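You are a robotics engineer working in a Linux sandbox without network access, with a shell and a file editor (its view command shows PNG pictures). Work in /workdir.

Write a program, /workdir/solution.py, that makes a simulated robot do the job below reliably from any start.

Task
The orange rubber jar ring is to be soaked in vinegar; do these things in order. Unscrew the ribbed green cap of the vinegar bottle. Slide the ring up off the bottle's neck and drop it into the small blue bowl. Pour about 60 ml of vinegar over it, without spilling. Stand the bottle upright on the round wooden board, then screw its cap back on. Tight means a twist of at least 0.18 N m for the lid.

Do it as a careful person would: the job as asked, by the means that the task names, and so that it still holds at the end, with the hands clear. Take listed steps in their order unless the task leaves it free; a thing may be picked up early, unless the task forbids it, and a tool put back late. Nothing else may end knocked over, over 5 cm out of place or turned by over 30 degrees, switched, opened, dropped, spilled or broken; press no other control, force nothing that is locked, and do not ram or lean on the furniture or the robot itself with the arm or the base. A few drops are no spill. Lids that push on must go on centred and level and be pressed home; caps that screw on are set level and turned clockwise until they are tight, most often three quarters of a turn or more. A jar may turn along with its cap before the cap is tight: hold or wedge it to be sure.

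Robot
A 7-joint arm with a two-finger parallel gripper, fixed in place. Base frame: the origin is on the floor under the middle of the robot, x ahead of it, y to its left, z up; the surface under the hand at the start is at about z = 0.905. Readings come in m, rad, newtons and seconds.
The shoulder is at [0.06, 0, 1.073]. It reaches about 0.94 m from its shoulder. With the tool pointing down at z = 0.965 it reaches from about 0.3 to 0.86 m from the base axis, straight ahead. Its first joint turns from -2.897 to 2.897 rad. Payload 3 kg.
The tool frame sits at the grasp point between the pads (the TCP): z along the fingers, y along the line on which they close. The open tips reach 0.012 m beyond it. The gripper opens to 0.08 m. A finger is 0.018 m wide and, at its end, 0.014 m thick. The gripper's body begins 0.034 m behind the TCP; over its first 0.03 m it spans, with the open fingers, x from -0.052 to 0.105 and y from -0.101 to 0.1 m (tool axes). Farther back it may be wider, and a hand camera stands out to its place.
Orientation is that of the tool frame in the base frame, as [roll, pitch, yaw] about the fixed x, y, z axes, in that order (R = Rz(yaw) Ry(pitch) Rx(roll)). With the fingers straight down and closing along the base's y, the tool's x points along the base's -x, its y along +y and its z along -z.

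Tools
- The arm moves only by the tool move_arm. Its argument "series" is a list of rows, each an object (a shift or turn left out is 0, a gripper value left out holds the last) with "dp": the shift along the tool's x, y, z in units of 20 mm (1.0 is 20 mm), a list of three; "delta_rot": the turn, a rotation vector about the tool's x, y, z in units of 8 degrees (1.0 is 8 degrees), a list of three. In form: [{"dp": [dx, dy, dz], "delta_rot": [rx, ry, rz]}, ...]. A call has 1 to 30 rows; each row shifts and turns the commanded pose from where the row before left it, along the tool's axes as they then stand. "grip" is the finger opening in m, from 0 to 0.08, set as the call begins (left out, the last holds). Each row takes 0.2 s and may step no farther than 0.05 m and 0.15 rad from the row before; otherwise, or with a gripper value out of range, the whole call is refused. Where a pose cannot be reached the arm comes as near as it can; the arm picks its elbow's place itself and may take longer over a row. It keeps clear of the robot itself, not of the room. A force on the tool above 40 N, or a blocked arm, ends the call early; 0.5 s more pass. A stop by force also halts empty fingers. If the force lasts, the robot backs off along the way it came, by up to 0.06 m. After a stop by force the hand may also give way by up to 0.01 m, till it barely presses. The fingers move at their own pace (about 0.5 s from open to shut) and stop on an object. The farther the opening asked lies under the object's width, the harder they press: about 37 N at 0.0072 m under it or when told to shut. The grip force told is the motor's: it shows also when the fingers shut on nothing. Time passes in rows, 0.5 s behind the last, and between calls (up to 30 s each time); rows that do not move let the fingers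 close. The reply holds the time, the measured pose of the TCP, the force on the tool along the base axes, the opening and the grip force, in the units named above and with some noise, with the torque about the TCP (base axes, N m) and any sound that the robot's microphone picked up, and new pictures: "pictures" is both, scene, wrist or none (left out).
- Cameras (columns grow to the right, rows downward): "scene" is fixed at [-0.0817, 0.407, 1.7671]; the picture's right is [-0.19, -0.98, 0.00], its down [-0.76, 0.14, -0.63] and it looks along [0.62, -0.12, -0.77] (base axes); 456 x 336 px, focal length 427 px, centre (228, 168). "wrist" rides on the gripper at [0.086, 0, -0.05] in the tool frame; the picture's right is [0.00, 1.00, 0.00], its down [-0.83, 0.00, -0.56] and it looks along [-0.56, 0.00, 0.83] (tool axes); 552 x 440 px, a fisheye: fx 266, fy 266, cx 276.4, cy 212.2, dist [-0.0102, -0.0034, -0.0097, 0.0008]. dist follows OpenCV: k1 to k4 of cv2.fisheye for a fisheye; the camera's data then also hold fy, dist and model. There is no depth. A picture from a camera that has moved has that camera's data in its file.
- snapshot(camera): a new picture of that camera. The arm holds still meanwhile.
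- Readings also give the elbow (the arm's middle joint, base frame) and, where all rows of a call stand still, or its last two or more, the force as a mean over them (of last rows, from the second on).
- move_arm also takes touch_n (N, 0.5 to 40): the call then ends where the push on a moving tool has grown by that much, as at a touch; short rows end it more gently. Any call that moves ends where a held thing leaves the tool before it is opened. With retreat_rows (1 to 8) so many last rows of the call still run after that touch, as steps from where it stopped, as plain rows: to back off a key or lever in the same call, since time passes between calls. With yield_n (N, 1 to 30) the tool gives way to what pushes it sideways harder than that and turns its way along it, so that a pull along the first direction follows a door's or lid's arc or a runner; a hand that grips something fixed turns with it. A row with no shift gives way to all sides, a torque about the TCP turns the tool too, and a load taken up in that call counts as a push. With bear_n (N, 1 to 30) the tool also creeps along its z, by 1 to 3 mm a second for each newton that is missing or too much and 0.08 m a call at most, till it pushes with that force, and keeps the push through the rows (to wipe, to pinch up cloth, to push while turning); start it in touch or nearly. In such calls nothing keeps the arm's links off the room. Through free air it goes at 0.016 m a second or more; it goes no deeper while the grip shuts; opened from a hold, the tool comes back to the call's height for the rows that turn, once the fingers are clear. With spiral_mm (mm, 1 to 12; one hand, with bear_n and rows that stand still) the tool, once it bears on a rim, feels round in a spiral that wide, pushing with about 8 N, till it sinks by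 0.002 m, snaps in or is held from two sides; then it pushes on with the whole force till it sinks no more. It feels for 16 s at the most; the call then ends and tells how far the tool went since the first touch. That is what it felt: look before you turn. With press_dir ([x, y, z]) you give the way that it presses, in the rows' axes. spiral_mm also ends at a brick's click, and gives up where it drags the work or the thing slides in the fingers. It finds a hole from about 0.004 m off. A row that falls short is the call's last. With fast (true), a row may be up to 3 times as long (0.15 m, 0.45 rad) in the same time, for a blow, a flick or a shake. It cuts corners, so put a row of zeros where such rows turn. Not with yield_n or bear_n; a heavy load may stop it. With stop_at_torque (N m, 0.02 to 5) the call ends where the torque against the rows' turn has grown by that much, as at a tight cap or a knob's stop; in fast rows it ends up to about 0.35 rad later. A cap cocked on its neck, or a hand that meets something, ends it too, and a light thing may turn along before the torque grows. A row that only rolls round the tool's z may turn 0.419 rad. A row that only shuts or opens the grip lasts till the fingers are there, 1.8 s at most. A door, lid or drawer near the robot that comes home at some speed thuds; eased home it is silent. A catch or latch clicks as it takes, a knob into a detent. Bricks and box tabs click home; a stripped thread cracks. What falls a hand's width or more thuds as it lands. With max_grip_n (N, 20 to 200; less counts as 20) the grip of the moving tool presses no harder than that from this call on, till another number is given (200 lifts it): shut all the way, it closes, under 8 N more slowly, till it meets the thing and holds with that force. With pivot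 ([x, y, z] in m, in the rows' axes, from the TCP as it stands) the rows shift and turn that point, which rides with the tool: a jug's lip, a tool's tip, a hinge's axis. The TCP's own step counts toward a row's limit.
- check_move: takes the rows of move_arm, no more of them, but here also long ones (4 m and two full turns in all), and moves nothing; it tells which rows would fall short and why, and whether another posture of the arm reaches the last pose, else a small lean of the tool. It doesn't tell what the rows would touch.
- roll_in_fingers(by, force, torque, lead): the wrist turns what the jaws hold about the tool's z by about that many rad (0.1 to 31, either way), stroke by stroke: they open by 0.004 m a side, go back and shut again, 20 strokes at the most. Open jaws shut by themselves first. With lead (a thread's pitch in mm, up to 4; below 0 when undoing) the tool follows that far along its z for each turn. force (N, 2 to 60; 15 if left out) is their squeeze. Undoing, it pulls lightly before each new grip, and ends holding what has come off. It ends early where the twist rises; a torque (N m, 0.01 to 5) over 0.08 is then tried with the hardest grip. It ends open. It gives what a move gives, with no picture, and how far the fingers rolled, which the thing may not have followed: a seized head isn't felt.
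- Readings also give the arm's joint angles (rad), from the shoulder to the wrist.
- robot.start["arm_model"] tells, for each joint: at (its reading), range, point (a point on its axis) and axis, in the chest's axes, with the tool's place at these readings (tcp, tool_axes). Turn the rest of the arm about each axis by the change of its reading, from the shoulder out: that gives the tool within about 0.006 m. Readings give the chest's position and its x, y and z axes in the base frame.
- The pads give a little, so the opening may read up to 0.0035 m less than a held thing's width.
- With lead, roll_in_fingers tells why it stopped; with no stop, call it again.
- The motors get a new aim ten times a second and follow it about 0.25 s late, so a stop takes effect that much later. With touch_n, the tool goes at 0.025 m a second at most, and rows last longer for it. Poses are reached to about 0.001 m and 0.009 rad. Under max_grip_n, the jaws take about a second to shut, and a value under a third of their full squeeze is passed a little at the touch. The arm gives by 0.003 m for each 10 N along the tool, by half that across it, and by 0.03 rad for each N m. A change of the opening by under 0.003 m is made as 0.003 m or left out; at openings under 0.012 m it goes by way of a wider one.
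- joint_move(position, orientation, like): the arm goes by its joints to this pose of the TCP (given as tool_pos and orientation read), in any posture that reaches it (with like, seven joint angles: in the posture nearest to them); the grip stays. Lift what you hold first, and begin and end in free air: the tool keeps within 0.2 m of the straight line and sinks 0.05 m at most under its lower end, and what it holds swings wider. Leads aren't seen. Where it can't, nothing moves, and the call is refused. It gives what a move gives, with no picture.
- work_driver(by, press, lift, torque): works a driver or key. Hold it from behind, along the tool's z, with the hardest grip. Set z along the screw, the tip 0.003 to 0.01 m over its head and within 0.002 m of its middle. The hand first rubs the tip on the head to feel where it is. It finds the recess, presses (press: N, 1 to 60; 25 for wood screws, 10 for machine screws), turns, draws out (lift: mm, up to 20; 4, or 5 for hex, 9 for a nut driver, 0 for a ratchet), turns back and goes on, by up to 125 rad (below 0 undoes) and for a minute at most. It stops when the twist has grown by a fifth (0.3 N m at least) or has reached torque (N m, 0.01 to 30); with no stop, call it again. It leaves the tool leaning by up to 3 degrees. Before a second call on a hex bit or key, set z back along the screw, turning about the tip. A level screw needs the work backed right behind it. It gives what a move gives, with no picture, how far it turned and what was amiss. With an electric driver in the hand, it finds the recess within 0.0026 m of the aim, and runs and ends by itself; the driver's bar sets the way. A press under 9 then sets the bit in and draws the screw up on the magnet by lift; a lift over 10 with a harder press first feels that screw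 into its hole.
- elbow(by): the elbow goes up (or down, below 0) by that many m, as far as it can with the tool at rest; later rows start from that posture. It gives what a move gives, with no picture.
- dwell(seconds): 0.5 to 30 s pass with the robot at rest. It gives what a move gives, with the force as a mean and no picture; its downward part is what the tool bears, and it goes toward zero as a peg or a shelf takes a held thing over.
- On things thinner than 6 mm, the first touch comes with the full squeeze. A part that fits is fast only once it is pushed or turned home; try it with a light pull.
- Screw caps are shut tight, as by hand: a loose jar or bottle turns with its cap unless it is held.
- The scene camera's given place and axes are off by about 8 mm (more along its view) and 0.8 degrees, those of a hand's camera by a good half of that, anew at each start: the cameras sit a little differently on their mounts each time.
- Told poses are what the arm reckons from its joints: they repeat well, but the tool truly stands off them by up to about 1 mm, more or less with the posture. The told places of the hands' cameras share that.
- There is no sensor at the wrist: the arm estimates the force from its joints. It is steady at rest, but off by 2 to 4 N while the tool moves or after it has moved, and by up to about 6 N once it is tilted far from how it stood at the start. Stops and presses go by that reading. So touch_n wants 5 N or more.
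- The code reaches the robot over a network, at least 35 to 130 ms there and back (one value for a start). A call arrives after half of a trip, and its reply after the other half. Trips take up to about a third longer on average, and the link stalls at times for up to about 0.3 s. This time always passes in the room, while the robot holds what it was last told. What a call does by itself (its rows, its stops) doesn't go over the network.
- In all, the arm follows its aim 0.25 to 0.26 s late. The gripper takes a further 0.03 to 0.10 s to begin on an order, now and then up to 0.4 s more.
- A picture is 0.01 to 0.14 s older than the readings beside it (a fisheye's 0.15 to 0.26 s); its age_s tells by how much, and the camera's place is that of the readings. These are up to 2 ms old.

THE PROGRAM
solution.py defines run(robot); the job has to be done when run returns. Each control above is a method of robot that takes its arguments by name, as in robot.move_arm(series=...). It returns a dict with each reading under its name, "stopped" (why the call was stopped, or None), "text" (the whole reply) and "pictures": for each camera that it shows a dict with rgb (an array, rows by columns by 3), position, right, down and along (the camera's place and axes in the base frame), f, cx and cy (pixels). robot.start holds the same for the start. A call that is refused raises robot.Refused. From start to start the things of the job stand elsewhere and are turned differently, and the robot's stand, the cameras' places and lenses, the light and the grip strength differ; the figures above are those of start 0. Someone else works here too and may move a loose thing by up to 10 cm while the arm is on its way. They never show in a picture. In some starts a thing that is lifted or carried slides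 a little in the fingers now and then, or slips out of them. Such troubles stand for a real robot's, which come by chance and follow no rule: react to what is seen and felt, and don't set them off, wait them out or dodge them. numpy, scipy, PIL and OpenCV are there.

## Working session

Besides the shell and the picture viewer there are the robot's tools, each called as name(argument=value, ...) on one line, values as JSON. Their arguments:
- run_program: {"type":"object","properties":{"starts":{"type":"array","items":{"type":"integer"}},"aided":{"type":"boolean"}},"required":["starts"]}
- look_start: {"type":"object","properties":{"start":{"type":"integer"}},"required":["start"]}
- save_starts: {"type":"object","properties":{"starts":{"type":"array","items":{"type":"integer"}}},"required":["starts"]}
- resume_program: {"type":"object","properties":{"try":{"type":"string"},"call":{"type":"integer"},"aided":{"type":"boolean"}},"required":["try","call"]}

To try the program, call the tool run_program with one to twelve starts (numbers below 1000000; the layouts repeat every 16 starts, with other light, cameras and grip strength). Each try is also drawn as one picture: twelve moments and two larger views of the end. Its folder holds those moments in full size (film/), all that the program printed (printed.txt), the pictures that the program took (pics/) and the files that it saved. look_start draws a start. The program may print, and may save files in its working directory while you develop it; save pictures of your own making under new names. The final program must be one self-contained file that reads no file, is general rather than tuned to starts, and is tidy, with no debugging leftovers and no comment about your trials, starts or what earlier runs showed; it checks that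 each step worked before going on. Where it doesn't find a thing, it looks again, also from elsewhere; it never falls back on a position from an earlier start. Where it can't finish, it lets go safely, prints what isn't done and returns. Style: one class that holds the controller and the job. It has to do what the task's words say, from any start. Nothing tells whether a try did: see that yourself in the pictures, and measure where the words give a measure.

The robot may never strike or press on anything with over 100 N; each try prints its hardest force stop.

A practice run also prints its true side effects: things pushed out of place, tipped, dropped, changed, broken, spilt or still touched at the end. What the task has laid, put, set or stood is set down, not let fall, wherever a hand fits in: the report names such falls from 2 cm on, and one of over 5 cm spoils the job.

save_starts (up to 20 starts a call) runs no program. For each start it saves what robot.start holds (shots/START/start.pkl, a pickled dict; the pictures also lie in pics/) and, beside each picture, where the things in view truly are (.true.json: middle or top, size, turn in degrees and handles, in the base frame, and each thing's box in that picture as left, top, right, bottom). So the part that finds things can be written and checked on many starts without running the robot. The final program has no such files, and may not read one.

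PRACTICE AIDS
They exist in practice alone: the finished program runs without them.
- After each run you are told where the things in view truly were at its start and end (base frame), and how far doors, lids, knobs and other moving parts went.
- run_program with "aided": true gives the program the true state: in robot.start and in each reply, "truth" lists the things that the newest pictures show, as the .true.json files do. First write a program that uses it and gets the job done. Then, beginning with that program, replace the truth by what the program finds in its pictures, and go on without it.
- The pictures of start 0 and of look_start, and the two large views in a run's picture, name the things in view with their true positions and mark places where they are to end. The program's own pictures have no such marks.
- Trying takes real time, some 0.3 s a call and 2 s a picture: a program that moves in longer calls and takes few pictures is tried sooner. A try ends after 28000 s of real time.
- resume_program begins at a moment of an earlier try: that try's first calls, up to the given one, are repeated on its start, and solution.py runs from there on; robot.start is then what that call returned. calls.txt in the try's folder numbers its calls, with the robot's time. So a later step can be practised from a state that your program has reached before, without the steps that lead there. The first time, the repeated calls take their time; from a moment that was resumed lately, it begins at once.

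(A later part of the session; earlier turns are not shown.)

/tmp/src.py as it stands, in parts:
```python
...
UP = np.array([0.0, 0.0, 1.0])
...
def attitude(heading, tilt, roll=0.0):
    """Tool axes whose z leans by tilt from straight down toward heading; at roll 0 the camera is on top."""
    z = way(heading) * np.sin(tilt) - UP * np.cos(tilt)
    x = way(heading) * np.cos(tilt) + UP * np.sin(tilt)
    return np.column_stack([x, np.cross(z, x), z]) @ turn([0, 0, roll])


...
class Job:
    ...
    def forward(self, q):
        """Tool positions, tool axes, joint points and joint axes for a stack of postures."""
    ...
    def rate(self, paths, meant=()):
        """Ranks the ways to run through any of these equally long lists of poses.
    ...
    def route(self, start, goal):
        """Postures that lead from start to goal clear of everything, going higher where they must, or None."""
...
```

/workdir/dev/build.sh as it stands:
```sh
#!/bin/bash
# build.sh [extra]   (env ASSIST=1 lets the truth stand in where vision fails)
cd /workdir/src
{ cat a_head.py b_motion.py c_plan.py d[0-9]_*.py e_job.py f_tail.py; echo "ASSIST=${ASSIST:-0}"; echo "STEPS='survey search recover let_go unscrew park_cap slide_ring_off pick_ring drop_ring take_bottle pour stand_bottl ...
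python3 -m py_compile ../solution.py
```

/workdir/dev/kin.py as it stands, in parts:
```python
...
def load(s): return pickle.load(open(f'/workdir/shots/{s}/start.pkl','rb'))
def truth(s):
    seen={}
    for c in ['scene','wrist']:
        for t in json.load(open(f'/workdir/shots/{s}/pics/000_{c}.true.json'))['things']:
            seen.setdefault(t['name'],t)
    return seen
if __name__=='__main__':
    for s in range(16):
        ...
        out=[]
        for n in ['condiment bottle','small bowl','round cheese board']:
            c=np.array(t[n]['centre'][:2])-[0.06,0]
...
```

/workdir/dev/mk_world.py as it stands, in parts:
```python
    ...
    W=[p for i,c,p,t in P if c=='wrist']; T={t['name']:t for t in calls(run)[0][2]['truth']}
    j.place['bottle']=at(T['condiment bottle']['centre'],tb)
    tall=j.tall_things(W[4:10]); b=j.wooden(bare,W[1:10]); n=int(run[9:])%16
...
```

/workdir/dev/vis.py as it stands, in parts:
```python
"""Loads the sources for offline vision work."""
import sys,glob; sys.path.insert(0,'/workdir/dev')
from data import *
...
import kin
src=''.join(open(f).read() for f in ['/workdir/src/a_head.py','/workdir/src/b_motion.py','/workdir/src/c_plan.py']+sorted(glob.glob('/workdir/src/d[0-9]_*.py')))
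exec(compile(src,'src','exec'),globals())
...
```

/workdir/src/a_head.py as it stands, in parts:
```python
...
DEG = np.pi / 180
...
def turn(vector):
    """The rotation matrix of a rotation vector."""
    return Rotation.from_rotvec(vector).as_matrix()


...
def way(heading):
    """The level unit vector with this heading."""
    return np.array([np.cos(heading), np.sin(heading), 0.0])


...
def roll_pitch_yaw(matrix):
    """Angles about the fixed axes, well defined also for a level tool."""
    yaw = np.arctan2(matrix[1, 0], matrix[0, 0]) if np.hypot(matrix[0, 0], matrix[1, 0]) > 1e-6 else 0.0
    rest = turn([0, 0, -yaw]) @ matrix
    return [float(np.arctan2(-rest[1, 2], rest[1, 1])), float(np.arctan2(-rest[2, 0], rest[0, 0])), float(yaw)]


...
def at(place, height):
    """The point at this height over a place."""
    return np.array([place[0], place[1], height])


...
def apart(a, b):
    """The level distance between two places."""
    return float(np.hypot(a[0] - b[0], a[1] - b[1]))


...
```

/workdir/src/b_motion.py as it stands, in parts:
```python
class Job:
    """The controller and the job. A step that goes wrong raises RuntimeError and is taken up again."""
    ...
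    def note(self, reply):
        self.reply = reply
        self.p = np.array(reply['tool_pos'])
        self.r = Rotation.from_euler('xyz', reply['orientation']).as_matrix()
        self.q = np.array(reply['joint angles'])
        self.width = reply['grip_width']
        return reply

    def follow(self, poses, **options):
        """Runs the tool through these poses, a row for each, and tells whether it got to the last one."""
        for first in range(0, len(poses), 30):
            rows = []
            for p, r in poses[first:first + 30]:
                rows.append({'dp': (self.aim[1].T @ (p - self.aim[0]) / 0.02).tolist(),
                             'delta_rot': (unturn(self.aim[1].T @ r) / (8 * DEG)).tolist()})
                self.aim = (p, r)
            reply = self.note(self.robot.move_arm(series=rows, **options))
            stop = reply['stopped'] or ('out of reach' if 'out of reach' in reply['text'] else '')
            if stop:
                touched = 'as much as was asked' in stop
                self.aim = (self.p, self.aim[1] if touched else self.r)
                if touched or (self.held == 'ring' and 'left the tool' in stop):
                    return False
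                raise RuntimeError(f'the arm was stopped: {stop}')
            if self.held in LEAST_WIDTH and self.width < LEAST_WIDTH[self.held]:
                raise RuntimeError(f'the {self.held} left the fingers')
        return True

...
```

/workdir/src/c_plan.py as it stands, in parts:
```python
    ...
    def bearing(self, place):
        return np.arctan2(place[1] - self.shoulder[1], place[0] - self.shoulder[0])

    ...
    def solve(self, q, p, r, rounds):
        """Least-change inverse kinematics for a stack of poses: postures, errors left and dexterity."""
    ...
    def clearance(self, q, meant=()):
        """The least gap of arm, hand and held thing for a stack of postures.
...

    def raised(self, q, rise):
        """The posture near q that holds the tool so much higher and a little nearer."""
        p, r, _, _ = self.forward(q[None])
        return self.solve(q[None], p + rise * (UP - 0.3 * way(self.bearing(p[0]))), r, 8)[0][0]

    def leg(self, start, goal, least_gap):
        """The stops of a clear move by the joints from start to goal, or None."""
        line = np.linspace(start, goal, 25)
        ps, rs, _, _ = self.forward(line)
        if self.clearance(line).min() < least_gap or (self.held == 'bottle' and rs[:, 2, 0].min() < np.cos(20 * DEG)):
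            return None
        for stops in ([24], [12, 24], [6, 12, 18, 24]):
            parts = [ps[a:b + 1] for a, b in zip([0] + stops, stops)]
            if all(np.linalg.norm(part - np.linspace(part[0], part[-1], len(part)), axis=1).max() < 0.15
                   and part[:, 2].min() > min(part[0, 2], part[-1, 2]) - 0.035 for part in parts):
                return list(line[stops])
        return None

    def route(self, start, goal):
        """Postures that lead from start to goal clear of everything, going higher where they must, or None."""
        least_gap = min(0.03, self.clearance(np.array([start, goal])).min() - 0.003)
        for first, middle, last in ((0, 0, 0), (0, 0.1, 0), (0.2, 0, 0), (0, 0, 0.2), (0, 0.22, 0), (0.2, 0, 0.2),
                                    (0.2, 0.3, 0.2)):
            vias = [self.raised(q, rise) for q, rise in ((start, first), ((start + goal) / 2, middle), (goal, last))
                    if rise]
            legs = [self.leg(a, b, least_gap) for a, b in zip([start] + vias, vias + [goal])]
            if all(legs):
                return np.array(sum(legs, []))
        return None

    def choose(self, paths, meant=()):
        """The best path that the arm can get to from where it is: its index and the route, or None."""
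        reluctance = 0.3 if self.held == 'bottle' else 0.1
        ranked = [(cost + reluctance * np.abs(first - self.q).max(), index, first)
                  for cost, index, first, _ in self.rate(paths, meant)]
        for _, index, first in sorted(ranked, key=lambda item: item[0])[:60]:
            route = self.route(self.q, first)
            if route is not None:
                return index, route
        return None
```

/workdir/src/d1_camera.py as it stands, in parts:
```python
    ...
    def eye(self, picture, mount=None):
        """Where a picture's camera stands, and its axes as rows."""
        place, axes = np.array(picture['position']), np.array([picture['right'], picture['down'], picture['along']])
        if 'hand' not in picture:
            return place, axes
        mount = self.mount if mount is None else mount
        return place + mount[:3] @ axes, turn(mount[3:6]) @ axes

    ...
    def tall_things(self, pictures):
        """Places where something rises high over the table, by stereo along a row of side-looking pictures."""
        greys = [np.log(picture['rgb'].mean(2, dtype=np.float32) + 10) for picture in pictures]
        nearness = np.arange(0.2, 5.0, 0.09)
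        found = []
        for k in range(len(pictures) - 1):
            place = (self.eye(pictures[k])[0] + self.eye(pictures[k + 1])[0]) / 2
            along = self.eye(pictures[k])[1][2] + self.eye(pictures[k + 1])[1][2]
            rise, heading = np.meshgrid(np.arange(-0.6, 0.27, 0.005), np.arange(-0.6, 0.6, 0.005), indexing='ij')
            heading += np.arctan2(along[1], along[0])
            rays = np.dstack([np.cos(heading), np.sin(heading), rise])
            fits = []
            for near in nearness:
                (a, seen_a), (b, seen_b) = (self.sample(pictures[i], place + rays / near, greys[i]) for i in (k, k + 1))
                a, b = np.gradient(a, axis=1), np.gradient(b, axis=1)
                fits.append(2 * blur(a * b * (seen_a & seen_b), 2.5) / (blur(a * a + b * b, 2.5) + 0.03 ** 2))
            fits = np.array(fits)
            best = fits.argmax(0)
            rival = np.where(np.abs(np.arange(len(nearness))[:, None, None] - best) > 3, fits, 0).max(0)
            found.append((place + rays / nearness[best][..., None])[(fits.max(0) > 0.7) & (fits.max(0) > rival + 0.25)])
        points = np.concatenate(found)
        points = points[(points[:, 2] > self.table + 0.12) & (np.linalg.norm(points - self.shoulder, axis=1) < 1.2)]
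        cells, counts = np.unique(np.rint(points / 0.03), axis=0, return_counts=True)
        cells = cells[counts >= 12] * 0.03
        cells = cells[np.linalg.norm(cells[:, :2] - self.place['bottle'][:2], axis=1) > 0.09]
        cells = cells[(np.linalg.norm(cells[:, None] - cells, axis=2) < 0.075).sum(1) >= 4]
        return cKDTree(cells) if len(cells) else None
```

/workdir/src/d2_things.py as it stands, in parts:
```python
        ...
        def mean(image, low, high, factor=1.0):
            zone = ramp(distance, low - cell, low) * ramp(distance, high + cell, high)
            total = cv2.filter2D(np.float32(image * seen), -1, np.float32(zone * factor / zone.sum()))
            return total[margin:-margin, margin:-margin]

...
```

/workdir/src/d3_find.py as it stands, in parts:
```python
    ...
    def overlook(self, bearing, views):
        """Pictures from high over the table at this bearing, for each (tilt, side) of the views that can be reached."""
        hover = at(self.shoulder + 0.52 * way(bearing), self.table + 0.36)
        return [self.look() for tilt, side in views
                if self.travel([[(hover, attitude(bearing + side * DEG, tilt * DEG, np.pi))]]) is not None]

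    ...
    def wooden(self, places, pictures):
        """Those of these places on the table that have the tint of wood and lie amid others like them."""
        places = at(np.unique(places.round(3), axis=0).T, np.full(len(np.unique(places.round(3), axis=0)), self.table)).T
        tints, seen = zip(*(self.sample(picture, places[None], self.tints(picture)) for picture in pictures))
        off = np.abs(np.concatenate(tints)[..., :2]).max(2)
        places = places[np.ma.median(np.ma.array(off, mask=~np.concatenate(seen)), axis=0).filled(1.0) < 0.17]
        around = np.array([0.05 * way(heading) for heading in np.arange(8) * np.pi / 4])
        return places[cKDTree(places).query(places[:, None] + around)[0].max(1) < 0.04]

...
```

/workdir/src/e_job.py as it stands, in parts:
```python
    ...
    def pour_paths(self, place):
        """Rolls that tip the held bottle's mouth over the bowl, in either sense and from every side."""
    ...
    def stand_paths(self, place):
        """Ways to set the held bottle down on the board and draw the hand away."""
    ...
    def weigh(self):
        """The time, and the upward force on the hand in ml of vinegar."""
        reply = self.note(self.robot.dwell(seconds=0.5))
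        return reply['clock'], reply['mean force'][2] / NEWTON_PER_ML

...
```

View /tmp/a.png

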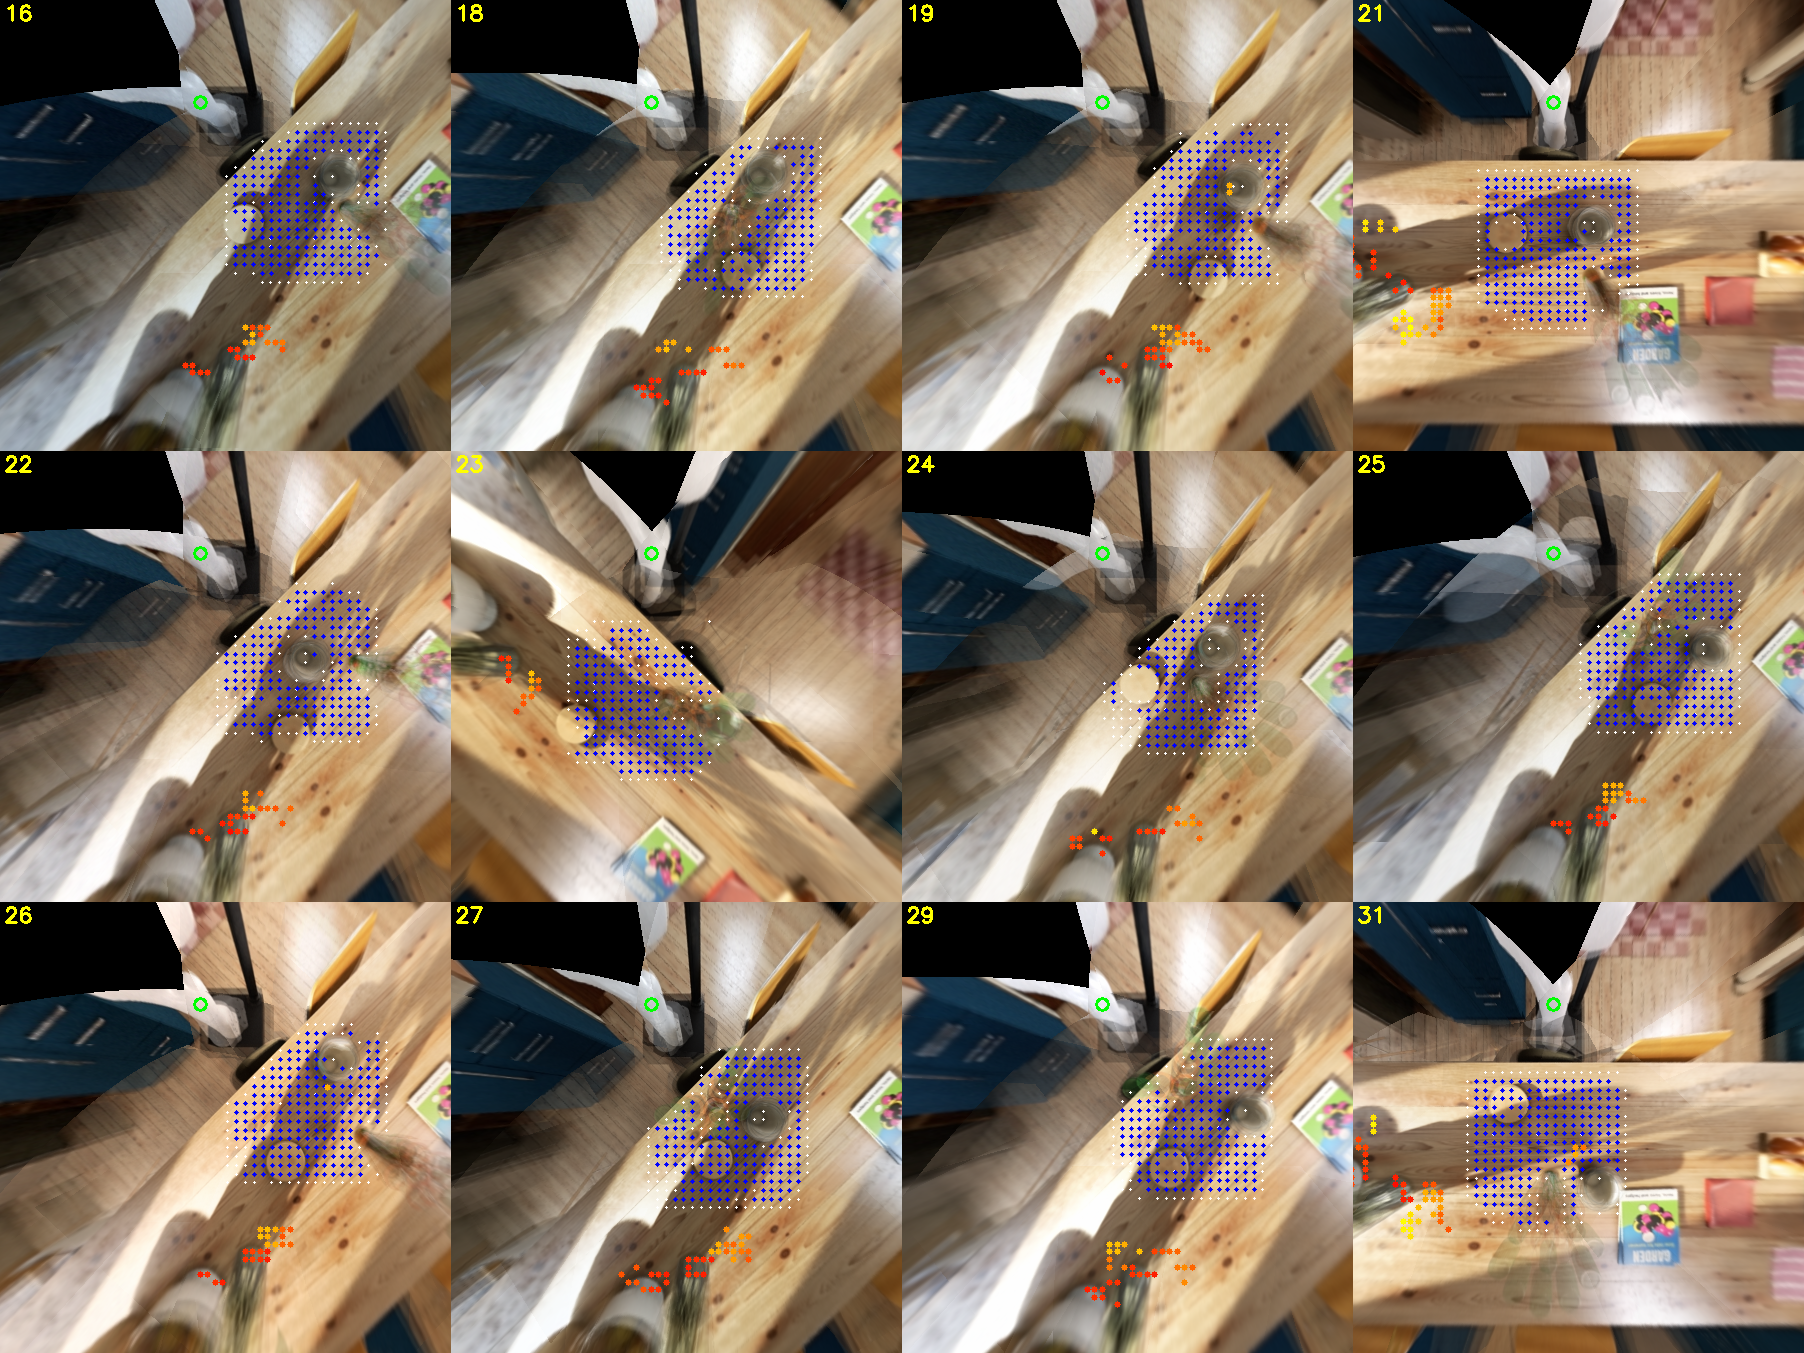

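```bash
cd /workdir; python3 - <<'E'
s=open('src/d1_camera.py').read()
s=s.replace("""        cells = cells[np.linalg.norm(cells[:, :2] - self.place['bottle'][:2], axis=1) > 0.09]
""","""        for place, radius in ((self.place['bottle'], 0.09), (pictures[0]['hand'][0], 0.25)):
            cells = cells[np.linalg.norm(cells[:, :2] - place[:2], axis=1) > radius]
""")
open('src/d1_camera.py','w').write(s)
s=open('src/d3_find.py').read()
s=s.replace("""        places = at(np.unique(places.round(3), axis=0).T, np.full(len(np.unique(places.round(3), axis=0)), self.table)).T
""","""        places = np.array([at(place, self.table) for place in np.unique(places.round(3), axis=0)])
""").replace("0.05 * way(heading) for heading in np.arange(8)","0.07 * way(heading) for heading in np.arange(8)")
open('src/d3_find.py','w').write(s)
E
cd dev; python3 mk_world.py
cat > fake.py <<'E'
"""Kinematic stand-in for the robot, to check plans offline. usage: fake.py [-v] [-s seed] layouts"""
import sys,copy,time,pickle; sys.path.insert(0,'/workdir/dev')
from kin import load,truth
import numpy as np
src=''.join(open('/workdir/src/'+f).read() for f in 'a_head.py b_motion.py c_plan.py d1_camera.py d2_things.py d3_find.py e_job.py'.split())
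open('/tmp/fsrc.py','w').write(src); exec(compile(src,'/tmp/fsrc.py','exec'),globals())
np.set_printoptions(precision=3,suppress=True,linewidth=200)
WORLD=pickle.load(open('/workdir/dev/world.pkl','rb'))
KEY = {'bottle': 'condiment bottle', 'bowl': 'small bowl', 'board': 'round cheese board'}
class Fake:
    class Refused(Exception): pass
    def __init__(s,n):
        s.start=load(n); s.k=Job(s); s.q=s.k.q.copy(); s.p,s.R=s.k.p,s.k.r; s.t=0; s.w=0.08; s.job=None; s.fz=0; s.worst=1
    def reply(s,stop=None,text=''):
        d=dict(s.start); d.update(stopped=stop,text=text,clock=round(s.t,1),tool_pos=s.p.tolist(),orientation=roll_pitch_yaw(s.R),ft_force=[0,0,0],torque=[0,0,0],grip_width=s.w,grasp_force=2); d['joint angles']=s.q.tolist(); d['mean force']=[0,0,s.fz]
        return d
    def tall(s):
        j=s.job
        if j.tall is not None:
            keep,j.place=j.place,{}; tb,j.table=j.table,0; s.worst=min(s.worst,j.clearance(s.q[None])[0]); j.place,j.table=keep,tb
    def move_arm(s,series,grip=None,**kw):
        text='';stop=None
        if grip is not None:
            if grip==0: grip=0.031 if abs(s.R[2,2])>0.3 else 0.0635
            if grip==0.039: grip=0.055
            s.w=grip
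        for r in series:
            dp=np.array(r['dp'])*0.02; w=np.array(r['delta_rot'])*8*DEG
            assert np.linalg.norm(dp)<=0.0501 and (np.linalg.norm(w)<=0.15 or (np.linalg.norm(w[:2])<1e-6 and abs(w[2])<=0.419 and np.linalg.norm(dp)<1e-9)),(dp,w)
            if 'touch_n' in kw: dp*=0.75; stop='changed by as much as was asked'
            s.p=s.p+s.R@dp; s.R=s.R@turn(w); q,e,_=s.k.solve(s.q[None],s.p[None],s.R[None],6); s.q=q[0]; s.t+=0.2
            if e[0]>2e-3: text='out of reach %s %s'%(e,s.q)
        s.t+=0.55; s.tall()
        return s.reply(stop,text)
    def joint_move(s,position,orientation,like):
        s.t+=1.5+1.6*np.abs(np.array(like)-s.q).max(); s.q=np.array(like); s.p=np.array(position); s.R=Rotation.from_euler('xyz',orientation).as_matrix()
        if V: print('      jump',s.p,s.q.round(2))
        s.tall()
        return s.reply()
    def snapshot(s,camera): return s.reply()
    def dwell(s,seconds):
        s.t+=seconds+0.55
        if s.R[2,0]<0.17: s.fz+=0.06
        return s.reply()
class Blind(Job):
    def log(s,*a):
        if V and a[0] not in('twist','pour'): print('  ',*a)
    def survey(s):
        T=truth(s.n); s.place={k:at(T[v]['centre'],s.table) for k,v in KEY.items()}
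        tall,s.bare=WORLD.get(s.n) or (None,np.array([a*s.place['bottle']+b*s.place['bowl']+(1-a-b)*s.place['board']+o*way(h) for a in(.2,.4) for b in(.2,.4) for o in(.05,.1) for h in range(6)]))
        if SEED:
            rng=np.random.default_rng(SEED*100+s.n); name=list(KEY)[SEED%3]
            for _ in range(100):
                new=s.place[name]+rng.uniform(0.06,0.1)*way(rng.uniform(0,7))
                if min(apart(new,p) for k,p in s.place.items() if k!=name)>0.14 and apart(new,s.shoulder)<0.85: break
            s.place[name]=new
        s.tall=None if tall is None else cKDTree(tall)
        b=s.bearing(np.mean(list(s.place.values()),0)); s.overlook(b,[(0,90),(0,0),(0,-90)]+[(30,x) for x in range(-80,101,36)]); s.robot.worst=1
    def see(s,name,picture): return True
    def sight(s,name,picture): return s.place[name],np.eye(2)
    def evidence(s,*a): return np.ones((2,3,3))
    def volume(s,*a): return None
    def ring_in_bowl(s,*a): return True
    def bottle_came_along(s,*a): return False
    def check_hold(s,*a): pass
    def look(s): s.follow([s.aim]*2)
args=sys.argv[1:]; V='-v' in args; args=[a for a in args if a!='-v']; SEED=0
if args[:1]==['-s']: SEED=int(args[1]); args=args[2:]
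if __name__=='__main__':
    for n in (map(int,args) if args else range(16)):
        f=Fake(n); j=Blind(f); j.n=n; f.job=j; t0=time.time(); leans=[]
        def cl(sense,inner=j.choose_lean): o=inner(sense); leans.append(np.degrees(o).round()); return o
        j.choose_lean=cl
        try:
            j.survey()
            for step in (j.uncap,j.move_ring,j.pour,j.stand_bottle,j.recap): step()
            print(n,'ok',round(f.t),'cpu',round(time.time()-t0,1),*leans,'tall %.3f'%f.worst,flush=True)
        except RuntimeError as e: print(n,'FAIL',e,round(f.t),{k:(round(apart(p,j.shoulder),2),round(np.degrees(j.bearing(p)))) for k,p in j.place.items()},flush=True)
E
export OMP_NUM_THREADS=1; (python3 fake.py 0 1 2 3 4 5 6 7 > /tmp/f1 2>&1 &  python3 fake.py 8 9 10 11 12 13 14 15 > /tmp/f2 2>&1; wait); cat /tmp/f1 /tmp/f2
```

```text
0 2549 169 39
2 1668 122 49
3 2181 147 62
5 3193 177 94
6 2097 137 41
7 2481 140 38
8 1454 102 47
9 1788 169 46
10 3027 167 55
11 2739 149 66
13 2558 171 67
15 2454 193 83
0 ok 343 cpu 4.2 [ 10. 180. 140.] [  0.   0. 200.] tall 0.104
1 ok 334 cpu 3.8 [  0.   0. 200.] [  0.   0. 200.] tall 1.000
2 ok 372 cpu 4.5 [  0.   0. 200.] [ 18. 180. 100.] tall 0.123
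3 ok 414 cpu 4.8 [38.  0. 80.] [38.  0. 80.] tall 0.072
4 ok 356 cpu 3.9 [  0.   0. 200.] [ 10. 180. 140.] tall 1.000
5 ok 331 cpu 4.1 [  0.   0. 200.] [  0.   0. 200.] tall 0.103
6 FAIL there is no way to get at the board 234 {'bottle': (0.75, 55), 'bowl': (0.58, 45), 'board': (0.8, 27), 'cap': (0.64, 69)}
7 ok 358 cpu 4.1 [  0.   0. 200.] [ 18. 180. 130.] tall 0.050
8 ok 333 cpu 4.0 [  0.   0. 200.] [  0.   0. 200.] tall 0.196
9 ok 355 cpu 4.3 [  0.   0. 200.] [ 10. 180. 140.] tall 0.101
10 ok 388 cpu 4.8 [45.  0. 80.] [ 10. 180. 140.] tall 0.094
11 ok 332 cpu 4.2 [  0.   0. 200.] [  0.   0. 200.] tall 0.100
12 ok 346 cpu 3.8 [  0.   0. 200.] [  0.   0. 200.] tall 1.000
13 ok 329 cpu 4.1 [  0.   0. 200.] [  0.   0. 200.] tall 0.126
14 ok 342 cpu 3.7 [  0.   0. 200.] [  0.   0. 200.] tall 1.000
15 ok 336 cpu 4.0 [  0.   0. 200.] [  0.   0. 200.] tall 0.097
```

```bash
cd /workdir/dev; export OMP_NUM_THREADS=1; python3 fake.py -v 6 | tail -22; cat > t_reach.py <<'E'
import sys; sys.argv=sys.argv[:1]
from fake import *
f=Fake(6); j=Blind(f); j.n=6; f.job=j; j.survey(); j.tall=None; j.place={}; j.held='bottle'
for r in (0.35,0.4,0.45,0.5,0.6,0.7,0.75,0.8,0.83,0.86,0.9):
    place=at(j.shoulder+r*way(0.4),j.table); row=[]
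    for name,paths,meant in (('stand',j.stand_paths(place),('table',)),('nopeek',[p[2:] for p in j.stand_paths(place)],('table',)),('pour',j.pour_paths(place),()),('nopeek',[p[2:] for p in j.pour_paths(place)],())):
        R=j.rate(paths,meant)
        for side in (1,-1):
            c=[(cost,i) for cost,i,q,_ in R if side*q[4]>0.5]
            row.append('%s %4.2f@%2d'%(name,*min(c)) if c else name+' -------')
        c=[(cost,i) for cost,i,q,_ in R if abs(q[4])<=0.5]; row.append('(%.2f)'%min(c)[0] if c else '(----)')
    print(r,' '.join(row))
E
python3 t_reach.py
```

```text
      jump [0.449 0.345 1.265] [ 0.48 -0.24  0.07  1.93  0.53  1.34 -1.4 ]
      jump [0.449 0.345 1.265] [ 0.44 -0.03  0.08  1.63  0.49  1.72 -1.92]
      jump [0.499 0.6   1.2  ] [ 0.81  0.64  0.08  0.86  0.24  1.53 -1.21]
   lift test 1.0 1.0
      jump [0.377 0.579 1.182] [ 1.04  0.19  0.1   1.6  -0.28  1.17  0.91]
      jump [0.271 0.594 0.983] [ 0.9   0.29  0.39  2.   -0.54  0.75  1.3 ]
   parked [ 0.     0.    -0.006]
      jump [0.409 0.591 1.215] [ 0.82  0.13  0.43  1.96 -1.92  1.09 -0.99]
   ring up
   ring up
   ring up
      jump [0.476 0.489 1.274] [ 0.74  0.01  0.36  1.84 -1.3   1.16 -1.32]
      jump [0.447 0.423 1.125] [ 0.76  0.04  0.29  1.98 -0.85  1.27 -1.23]
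   ring dropped
   sides {1: np.float64(101.71106774539811), -1: np.float64(4.183198364256576)}
      jump [0.406 0.606 1.215] [ 1.19  0.23  0.12  1.82 -1.76  1.27 -1.07]
      jump [0.376 0.55  1.105] [ 1.4   0.29 -0.03  2.   -1.64  1.48 -0.85]
   poured 18.000000000000043
   poured 32.049586776859584
   poured 46.89807162534443
   poured 60.94765840220396
6 FAIL there is no way to get at the board 234 {'bottle': (0.75, 55), 'bowl': (0.58, 45), 'board': (0.8, 27), 'cap': (0.64, 69)}
0.35 stand 0.35@ 9 stand 0.35@20 (0.36) nopeek 0.35@ 9 nopeek 0.35@20 (----) pour 1.25@28 pour 1.25@17 (1.23) nopeek 1.24@28 nopeek 1.25@17 (1.23)
0.4 stand 0.35@ 8 stand 0.35@41 (0.42) nopeek 0.35@ 8 nopeek 0.35@19 (----) pour 1.25@27 pour 1.22@43 (1.23) nopeek 1.25@27 nopeek 1.22@43 (----)
0.45 stand 0.35@ 7 stand 0.35@40 (0.51) nopeek 0.35@ 7 nopeek 0.35@18 (----) pour 1.25@25 pour 1.23@42 (1.25) nopeek 1.25@25 nopeek 1.23@42 (1.71)
0.5 stand 0.35@ 6 stand 0.35@39 (0.75) nopeek 0.35@ 6 nopeek 0.35@17 (----) pour 1.25@25 pour 1.23@42 (----) nopeek 1.25@25 nopeek 1.23@42 (----)
0.6 stand 0.35@26 stand 0.36@15 (----) nopeek 0.35@ 4 nopeek 0.35@15 (----) pour 1.26@24 pour 1.24@40 (1.36) nopeek 1.26@24 nopeek 1.24@40 (1.38)
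0.7 stand 0.37@ 3 stand 0.37@14 (----) nopeek 0.37@ 3 nopeek 0.37@14 (----) pour 1.32@23 pour 1.25@38 (1.73) nopeek 1.32@23 nopeek 1.25@38 (1.51)
0.75 stand 0.40@ 3 stand 0.40@13 (----) nopeek 0.40@ 3 nopeek 0.40@14 (----) pour 1.37@23 pour 1.25@37 (1.51) nopeek 1.37@23 nopeek 1.25@37 (1.53)
0.8 stand 0.44@24 stand 0.45@13 (----) nopeek 0.45@ 2 nopeek 0.44@13 (----) pour 1.47@22 pour 1.26@37 (1.50) nopeek 1.47@22 nopeek 1.27@37 (1.51)
0.83 stand 0.49@ 2 stand 0.49@35 (----) nopeek 0.49@ 2 nopeek 0.49@13 (----) pour 1.56@22 pour 1.28@36 (1.51) nopeek 1.57@22 nopeek 1.28@36 (1.61)
0.86 stand 0.57@ 2 stand 0.57@35 (----) nopeek 0.57@ 2 nopeek 0.57@13 (----) pour 1.78@ 1 pour 1.30@36 (1.58) nopeek 1.79@ 1 nopeek 1.30@36 (----)
0.9 stand 0.77@23 stand 0.77@34 (----) nopeek 0.77@ 1 nopeek 0.77@12 (----) pour 2.06@ 1 pour 1.34@36 (----) nopeek 2.06@ 1 nopeek 1.34@36 (----)
```

```bash
cd /workdir/dev; export OMP_NUM_THREADS=1; cat > t_dbg.py <<'E'
import sys; sys.argv=sys.argv[:1]
from fake import *
f=Fake(6); j=Blind(f); j.n=6; f.job=j; j.survey()
for step in (j.uncap,j.move_ring,j.pour): step()
print(j.q,j.p,j.place)
R=j.rate(j.stand_paths(j.place['board']),('board','table'))
print(len(R),[ (round(c,2),i) for c,i,q,_ in R if q[4]<0][:20])
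ranked=sorted([(c+0.3*np.abs(q-j.q).max(),i,q) for c,i,q,_ in R],key=lambda x:x[0])
for c,i,q in ranked[:70:4]:
    line=np.linspace(j.q,q,25); ps,rs,_,_=j.forward(line)
    print(round(c,2),i,q.round(2),'gap %.3f'%j.clearance(line).min(),'tilt',np.degrees(np.arccos(rs[:,2,0].min())).round(), j.route(j.q,q) is not None)
E
python3 t_dbg.py
```

```text
[ 1.41   0.29  -0.046  1.996 -1.634  1.478 -0.852] [0.376 0.55  1.105] {'bottle': array([0.491, 0.613, 0.905]), 'bowl': array([0.473, 0.408, 0.905]), 'board': array([0.77 , 0.36 , 0.905]), 'cap': array([0.286, 0.599, 0.905])}
166 [(np.float64(2.24), np.int64(11)), (np.float64(2.24), np.int64(33)), (np.float64(2.24), np.int64(11)), (np.float64(2.24), np.int64(33)), (np.float64(2.24), np.int64(33)), (np.float64(2.25), np.int64(11)), (np.float64(2.25), np.int64(33)), (np.float64(2.25), np.int64(11)), (np.float64(2.25), np.int64(11)), (np.float64(2.25), np.int64(33)), (np.float64(2.25), np.int64(33)), (np.float64(2.25), np.int64(11)), (np.float64(2.26), np.int64(33)), (np.float64(2.26), np.int64(33)), (np.float64(2.26), np.int64(11)), (np.float64(2.26), np.int64(11)), (np.float64(2.27), np.int64(11)), (np.float64(2.27), np.int64(11)), (np.float64(2.28), np.int64(33)), (np.float64(2.28), np.int64(11))]
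1.49 24 [-0.42  0.82  0.75  1.39  1.39  0.85  1.  ] gap -0.050 tilt 77.0 False
1.51 3 [ 0.35  0.14 -0.15  2.2   1.89  1.28  0.76] gap -0.041 tilt 59.0 False
1.53 24 [-0.04  0.69  0.16  1.39  1.74  1.1   1.  ] gap -0.034 tilt 71.0 False
1.54 4 [-0.38  0.29  0.54  2.05  1.59  1.33  0.83] gap -0.050 tilt 58.0 False
1.55 3 [ 0.79  0.17 -0.61  2.2   1.93  1.34  0.78] gap -0.044 tilt 57.0 False
1.56 3 [-0.43  0.18  0.66  2.19  1.83  1.17  0.74] gap -0.043 tilt 62.0 False
1.57 23 [-0.33  0.59  0.55  1.62  1.81  0.83  0.8 ] gap -0.038 tilt 76.0 False
1.58 3 [ 0.89  0.18 -0.72  2.2   1.94  1.35  0.79] gap -0.046 tilt 56.0 False
1.6 4 [ 0.68  0.3  -0.63  2.06  1.79  1.59  0.85] gap -0.053 tilt 50.0 False
1.64 24 [ 0.47  0.76 -0.58  1.41  2.11  1.38  1.09] gap -0.058 tilt 62.0 False
1.68 5 [-0.    0.39  0.05  1.85  1.51  1.62  0.9 ] gap -0.049 tilt 52.0 False
1.69 5 [-0.4   0.44  0.51  1.85  1.38  1.48  0.91] gap -0.056 tilt 55.0 False
1.69 2 [0.33 0.07 0.   2.27 2.13 1.07 0.66] gap -0.035 tilt 65.0 False
1.7 2 [-0.5   0.11  0.85  2.26  2.1   1.01  0.62] gap -0.037 tilt 68.0 False
1.72 2 [ 0.98  0.09 -0.66  2.27  2.15  1.11  0.68] gap -0.035 tilt 64.0 False
1.77 22 [-0.42  0.48  0.66  1.79  2.09  0.71  0.58] gap -0.038 tilt 79.0 False
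1.81 22 [0.05 0.39 0.11 1.82 2.19 0.87 0.68] gap -0.033 tilt 74.0 False
1.82 5 [-0.95  0.84  1.26  1.89  0.93  1.08  1.07] gap -0.126 tilt 61.0 False
```

```bash
cd /workdir; python3 - <<'E'
s=open('src/c_plan.py').read()
a=s.index("    def raised("); b=s.index("    def leg(")
s=s[:a]+'''    def raised(self, q, rise):
        """The posture near q that holds the tool so much higher and a little nearer, and a held bottle upright."""
        p, r, _, _ = self.forward(q[None])
        if self.held == 'bottle':
            r = attitude(np.arctan2(r[0, 1, 2], r[0, 0, 2]), 90 * DEG)[None]
        return self.solve(q[None], p + rise * (UP - 0.3 * way(self.bearing(p[0]))), r, 8)[0][0]

'''+s[b:]
a=s.index("        for first, middle, last in ((0, 0, 0)"); b=s.index("            legs = [self.leg(")
s=s[:a]+'''        for rises in ({}, {0.5: 0.1}, {0: 0.2}, {1: 0.2}, {0.5: 0.22}, {0.25: 0.1, 0.5: 0.15, 0.75: 0.1},
                      {0: 0.2, 1: 0.2}, {0: 0.2, 0.5: 0.3, 1: 0.2}):
            vias = [self.raised(start + share * (goal - start), rise) for share, rise in rises.items()]
'''+s[b:]
open('src/c_plan.py','w').write(s)
E
cd dev; export OMP_NUM_THREADS=1; cat >> t_dbg.py <<'E'
c,i,q=ranked[0]
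for c,i,q in ranked[:3]:
  for rises in ({0.5: 0.1},{0.5: 0.22}, {0.25: 0.1, 0.5: 0.15, 0.75: 0.1}):
    vias=[j.raised(j.q+s*(q-j.q),r) for s,r in rises.items()]; print(rises)
    for a,b in zip([j.q]+vias,vias+[q]):
        line=np.linspace(a,b,25); ps,rs,_,_=j.forward(line)
        print('   ',b.round(2),ps[-1],'gap %.3f'%j.clearance(line).min(),'tilt',np.degrees(np.arccos(rs[:,2,0].min())).round(),j.leg(a,b,0.03) is not None)
print(j.limits)
E
python3 t_dbg.py | tail -62
```

```text
[ 1.41   0.29  -0.046  1.996 -1.634  1.478 -0.852] [0.376 0.55  1.105] {'bottle': array([0.491, 0.613, 0.905]), 'bowl': array([0.473, 0.408, 0.905]), 'board': array([0.77 , 0.36 , 0.905]), 'cap': array([0.286, 0.599, 0.905])}
166 [(np.float64(2.24), np.int64(11)), (np.float64(2.24), np.int64(33)), (np.float64(2.24), np.int64(11)), (np.float64(2.24), np.int64(33)), (np.float64(2.24), np.int64(33)), (np.float64(2.25), np.int64(11)), (np.float64(2.25), np.int64(33)), (np.float64(2.25), np.int64(11)), (np.float64(2.25), np.int64(11)), (np.float64(2.25), np.int64(33)), (np.float64(2.25), np.int64(33)), (np.float64(2.25), np.int64(11)), (np.float64(2.26), np.int64(33)), (np.float64(2.26), np.int64(33)), (np.float64(2.26), np.int64(11)), (np.float64(2.26), np.int64(11)), (np.float64(2.27), np.int64(11)), (np.float64(2.27), np.int64(11)), (np.float64(2.28), np.int64(33)), (np.float64(2.28), np.int64(11))]
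1.49 24 [-0.42  0.82  0.75  1.39  1.39  0.85  1.  ] gap -0.050 tilt 77.0 False
1.51 3 [ 0.35  0.14 -0.15  2.2   1.89  1.28  0.76] gap -0.041 tilt 59.0 False
1.53 24 [-0.04  0.69  0.16  1.39  1.74  1.1   1.  ] gap -0.034 tilt 71.0 False
1.54 4 [-0.38  0.29  0.54  2.05  1.59  1.33  0.83] gap -0.050 tilt 58.0 False
1.55 3 [ 0.79  0.17 -0.61  2.2   1.93  1.34  0.78] gap -0.044 tilt 57.0 False
1.56 3 [-0.43  0.18  0.66  2.19  1.83  1.17  0.74] gap -0.043 tilt 62.0 False
1.57 23 [-0.33  0.59  0.55  1.62  1.81  0.83  0.8 ] gap -0.038 tilt 76.0 False
1.58 3 [ 0.89  0.18 -0.72  2.2   1.94  1.35  0.79] gap -0.046 tilt 56.0 False
1.6 4 [ 0.68  0.3  -0.63  2.06  1.79  1.59  0.85] gap -0.053 tilt 50.0 False
1.64 24 [ 0.47  0.76 -0.58  1.41  2.11  1.38  1.09] gap -0.058 tilt 62.0 False
1.68 5 [-0.    0.39  0.05  1.85  1.51  1.62  0.9 ] gap -0.049 tilt 52.0 False
1.69 5 [-0.4   0.44  0.51  1.85  1.38  1.48  0.91] gap -0.056 tilt 55.0 False
1.69 2 [0.33 0.07 0.   2.27 2.13 1.07 0.66] gap -0.035 tilt 65.0 False
1.7 2 [-0.5   0.11  0.85  2.26  2.1   1.01  0.62] gap -0.037 tilt 68.0 False
1.72 2 [ 0.98  0.09 -0.66  2.27  2.15  1.11  0.68] gap -0.035 tilt 64.0 False
1.77 22 [-0.42  0.48  0.66  1.79  2.09  0.71  0.58] gap -0.038 tilt 79.0 False
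1.81 22 [0.05 0.39 0.11 1.82 2.19 0.87 0.68] gap -0.033 tilt 74.0 False
1.82 5 [-0.95  0.84  1.26  1.89  0.93  1.08  1.07] gap -0.126 tilt 61.0 False
{0.5: 0.1}
    [0.35 1.12 0.79 0.95 0.07 2.59 0.8 ] [0.391 0.394 1.025] gap -0.058 tilt 35.0 False
    [-0.42  0.82  0.75  1.39  1.39  0.85  1.  ] [0.848 0.207 1.105] gap -0.033 tilt 19.0 False
{0.5: 0.22}
    [0.55 1.43 0.54 0.1  0.86 3.08 1.42] [0.429 0.355 1.11 ] gap -0.009 tilt 43.0 False
    [-0.42  0.82  0.75  1.39  1.39  0.85  1.  ] [0.848 0.207 1.105] gap 0.021 tilt 18.0 False
{0.25: 0.1, 0.5: 0.15, 0.75: 0.1}
    [ 1.17  0.48  0.11  1.82 -1.29  1.94 -0.79] [0.426 0.435 1.063] gap -0.026 tilt 1.0 False
    [0.59 1.48 0.47 0.1  0.5  3.04 1.01] [0.425 0.364 1.043] gap -0.033 tilt 24.0 False
    [-0.22  0.69  0.71  1.64  1.21  1.34  0.99] [0.618 0.409 1.086] gap -0.033 tilt 15.0 False
    [-0.42  0.82  0.75  1.39  1.39  0.85  1.  ] [0.848 0.207 1.105] gap 0.051 tilt 1.0 True
{0.5: 0.1}
    [0.39 1.08 0.66 0.94 0.09 2.64 0.7 ] [0.402 0.378 1.031] gap -0.044 tilt 34.0 False
    [-0.27  0.74  0.5   1.39  1.55  0.97  0.99] [0.848 0.207 1.105] gap -0.033 tilt 19.0 False
{0.5: 0.22}
    [0.51 1.36 0.4  0.17 0.97 3.09 1.37] [0.441 0.34  1.13 ] gap -0.011 tilt 42.0 False
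    [-0.27  0.74  0.5   1.39  1.55  0.97  0.99] [0.848 0.207 1.105] gap 0.042 tilt 17.0 True
{0.25: 0.1, 0.5: 0.15, 0.75: 0.1}
    [ 1.19  0.46  0.05  1.81 -1.26  1.95 -0.8 ] [0.432 0.422 1.074] gap -0.015 tilt 1.0 False
    [0.56 1.45 0.4  0.1  0.56 3.08 0.99] [0.439 0.343 1.057] gap -0.033 tilt 23.0 False
    [-0.09  0.61  0.5   1.63  1.31  1.47  0.98] [0.619 0.395 1.093] gap -0.029 tilt 13.0 False
    [-0.27  0.74  0.5   1.39  1.55  0.97  0.99] [0.848 0.207 1.105] gap 0.056 tilt 1.0 True
{0.5: 0.1}
    [0.39 1.08 0.66 0.94 0.09 2.64 0.71] [0.403 0.376 1.033] gap -0.043 tilt 34.0 False
    [-0.24  0.73  0.45  1.39  1.58  0.99  0.99] [0.848 0.207 1.105] gap -0.033 tilt 19.0 False
{0.5: 0.22}
    [0.51 1.34 0.38 0.19 0.99 3.09 1.37] [0.443 0.339 1.134] gap -0.016 tilt 42.0 False
    [-0.24  0.73  0.45  1.39  1.58  0.99  0.99] [0.848 0.207 1.105] gap 0.046 tilt 17.0 True
{0.25: 0.1, 0.5: 0.15, 0.75: 0.1}
    [ 1.2   0.46  0.04  1.81 -1.25  1.96 -0.81] [0.433 0.419 1.075] gap -0.014 tilt 2.0 False
    [0.55 1.45 0.39 0.1  0.57 3.08 0.98] [0.441 0.34  1.059] gap -0.033 tilt 22.0 False
    [-0.06  0.6   0.46  1.63  1.32  1.49  0.98] [0.62  0.393 1.094] gap -0.027 tilt 13.0 False
    [-0.24  0.73  0.45  1.39  1.58  0.99  0.99] [0.848 0.207 1.105] gap 0.056 tilt 1.0 True
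[[-2.862 -1.728 -2.862  0.105 -2.862 -0.576 -3.648]
 [ 2.862  1.728  2.862  3.037  2.862  3.124  2.077]]
```

```bash
cd /workdir; python3 - <<'E'
s=open('src/c_plan.py').read()
a=s.index("    def raised("); b=s.index("    def leg(")
s=s[:a]+'''    def raised(self, q, rise):
        """The posture near q that holds the tool so much higher and a little nearer."""
        p, r, _, _ = self.forward(q[None])
        return self.solve(q[None], p + rise * (UP - 0.3 * way(self.bearing(p[0]))), r, 8)[0][0]

'''+s[b:]
s=s.replace('''{0.5: 0.22}, {0.25: 0.1, 0.5: 0.15, 0.75: 0.1},
                      {0: 0.2, 1: 0.2}, {0: 0.2''','''{0.5: 0.22}, {0: 0.2, 1: 0.2},
                      {0: 0.2''')
s=s.replace('''                  for cost, index, first, _ in self.rate(paths, meant)]
''','''                  for cost, index, first, _ in self.rate(paths, meant)
                  if self.held != 'bottle' or first[4] * self.q[4] > 0]
''').replace('''        """The best path that the arm can get to from where it is: its index and the route, or None."""
''','''        """The best path that the arm can get to from where it is: its index and the route, or None.

        With the open bottle in the hand the forearm cannot roll over to the other side.
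        """
''')
open('src/c_plan.py','w').write(s)
E
cd dev; export OMP_NUM_THREADS=1; (for s in 0 1 2 3; do python3 fake.py -s $s; done > /tmp/f1 2>&1 &  for s in 4 5 6 7; do python3 fake.py -s $s; done > /tmp/f2 2>&1; wait); cat /tmp/f1 /tmp/f2 | grep -v ' ok ' ; cat /tmp/f1 /tmp/f2 | grep -c ' ok '; cat /tmp/f1 /tmp/f2 | grep -E 'tall 0.0[0-3]'
```

```text
128
7 ok 330 cpu 3.9 [  0.   0. 200.] [  0.   0. 200.] tall 0.033
```

```bash
cd /workdir; ASSIST=1 dev/build.sh
```

```text
(no output)
```

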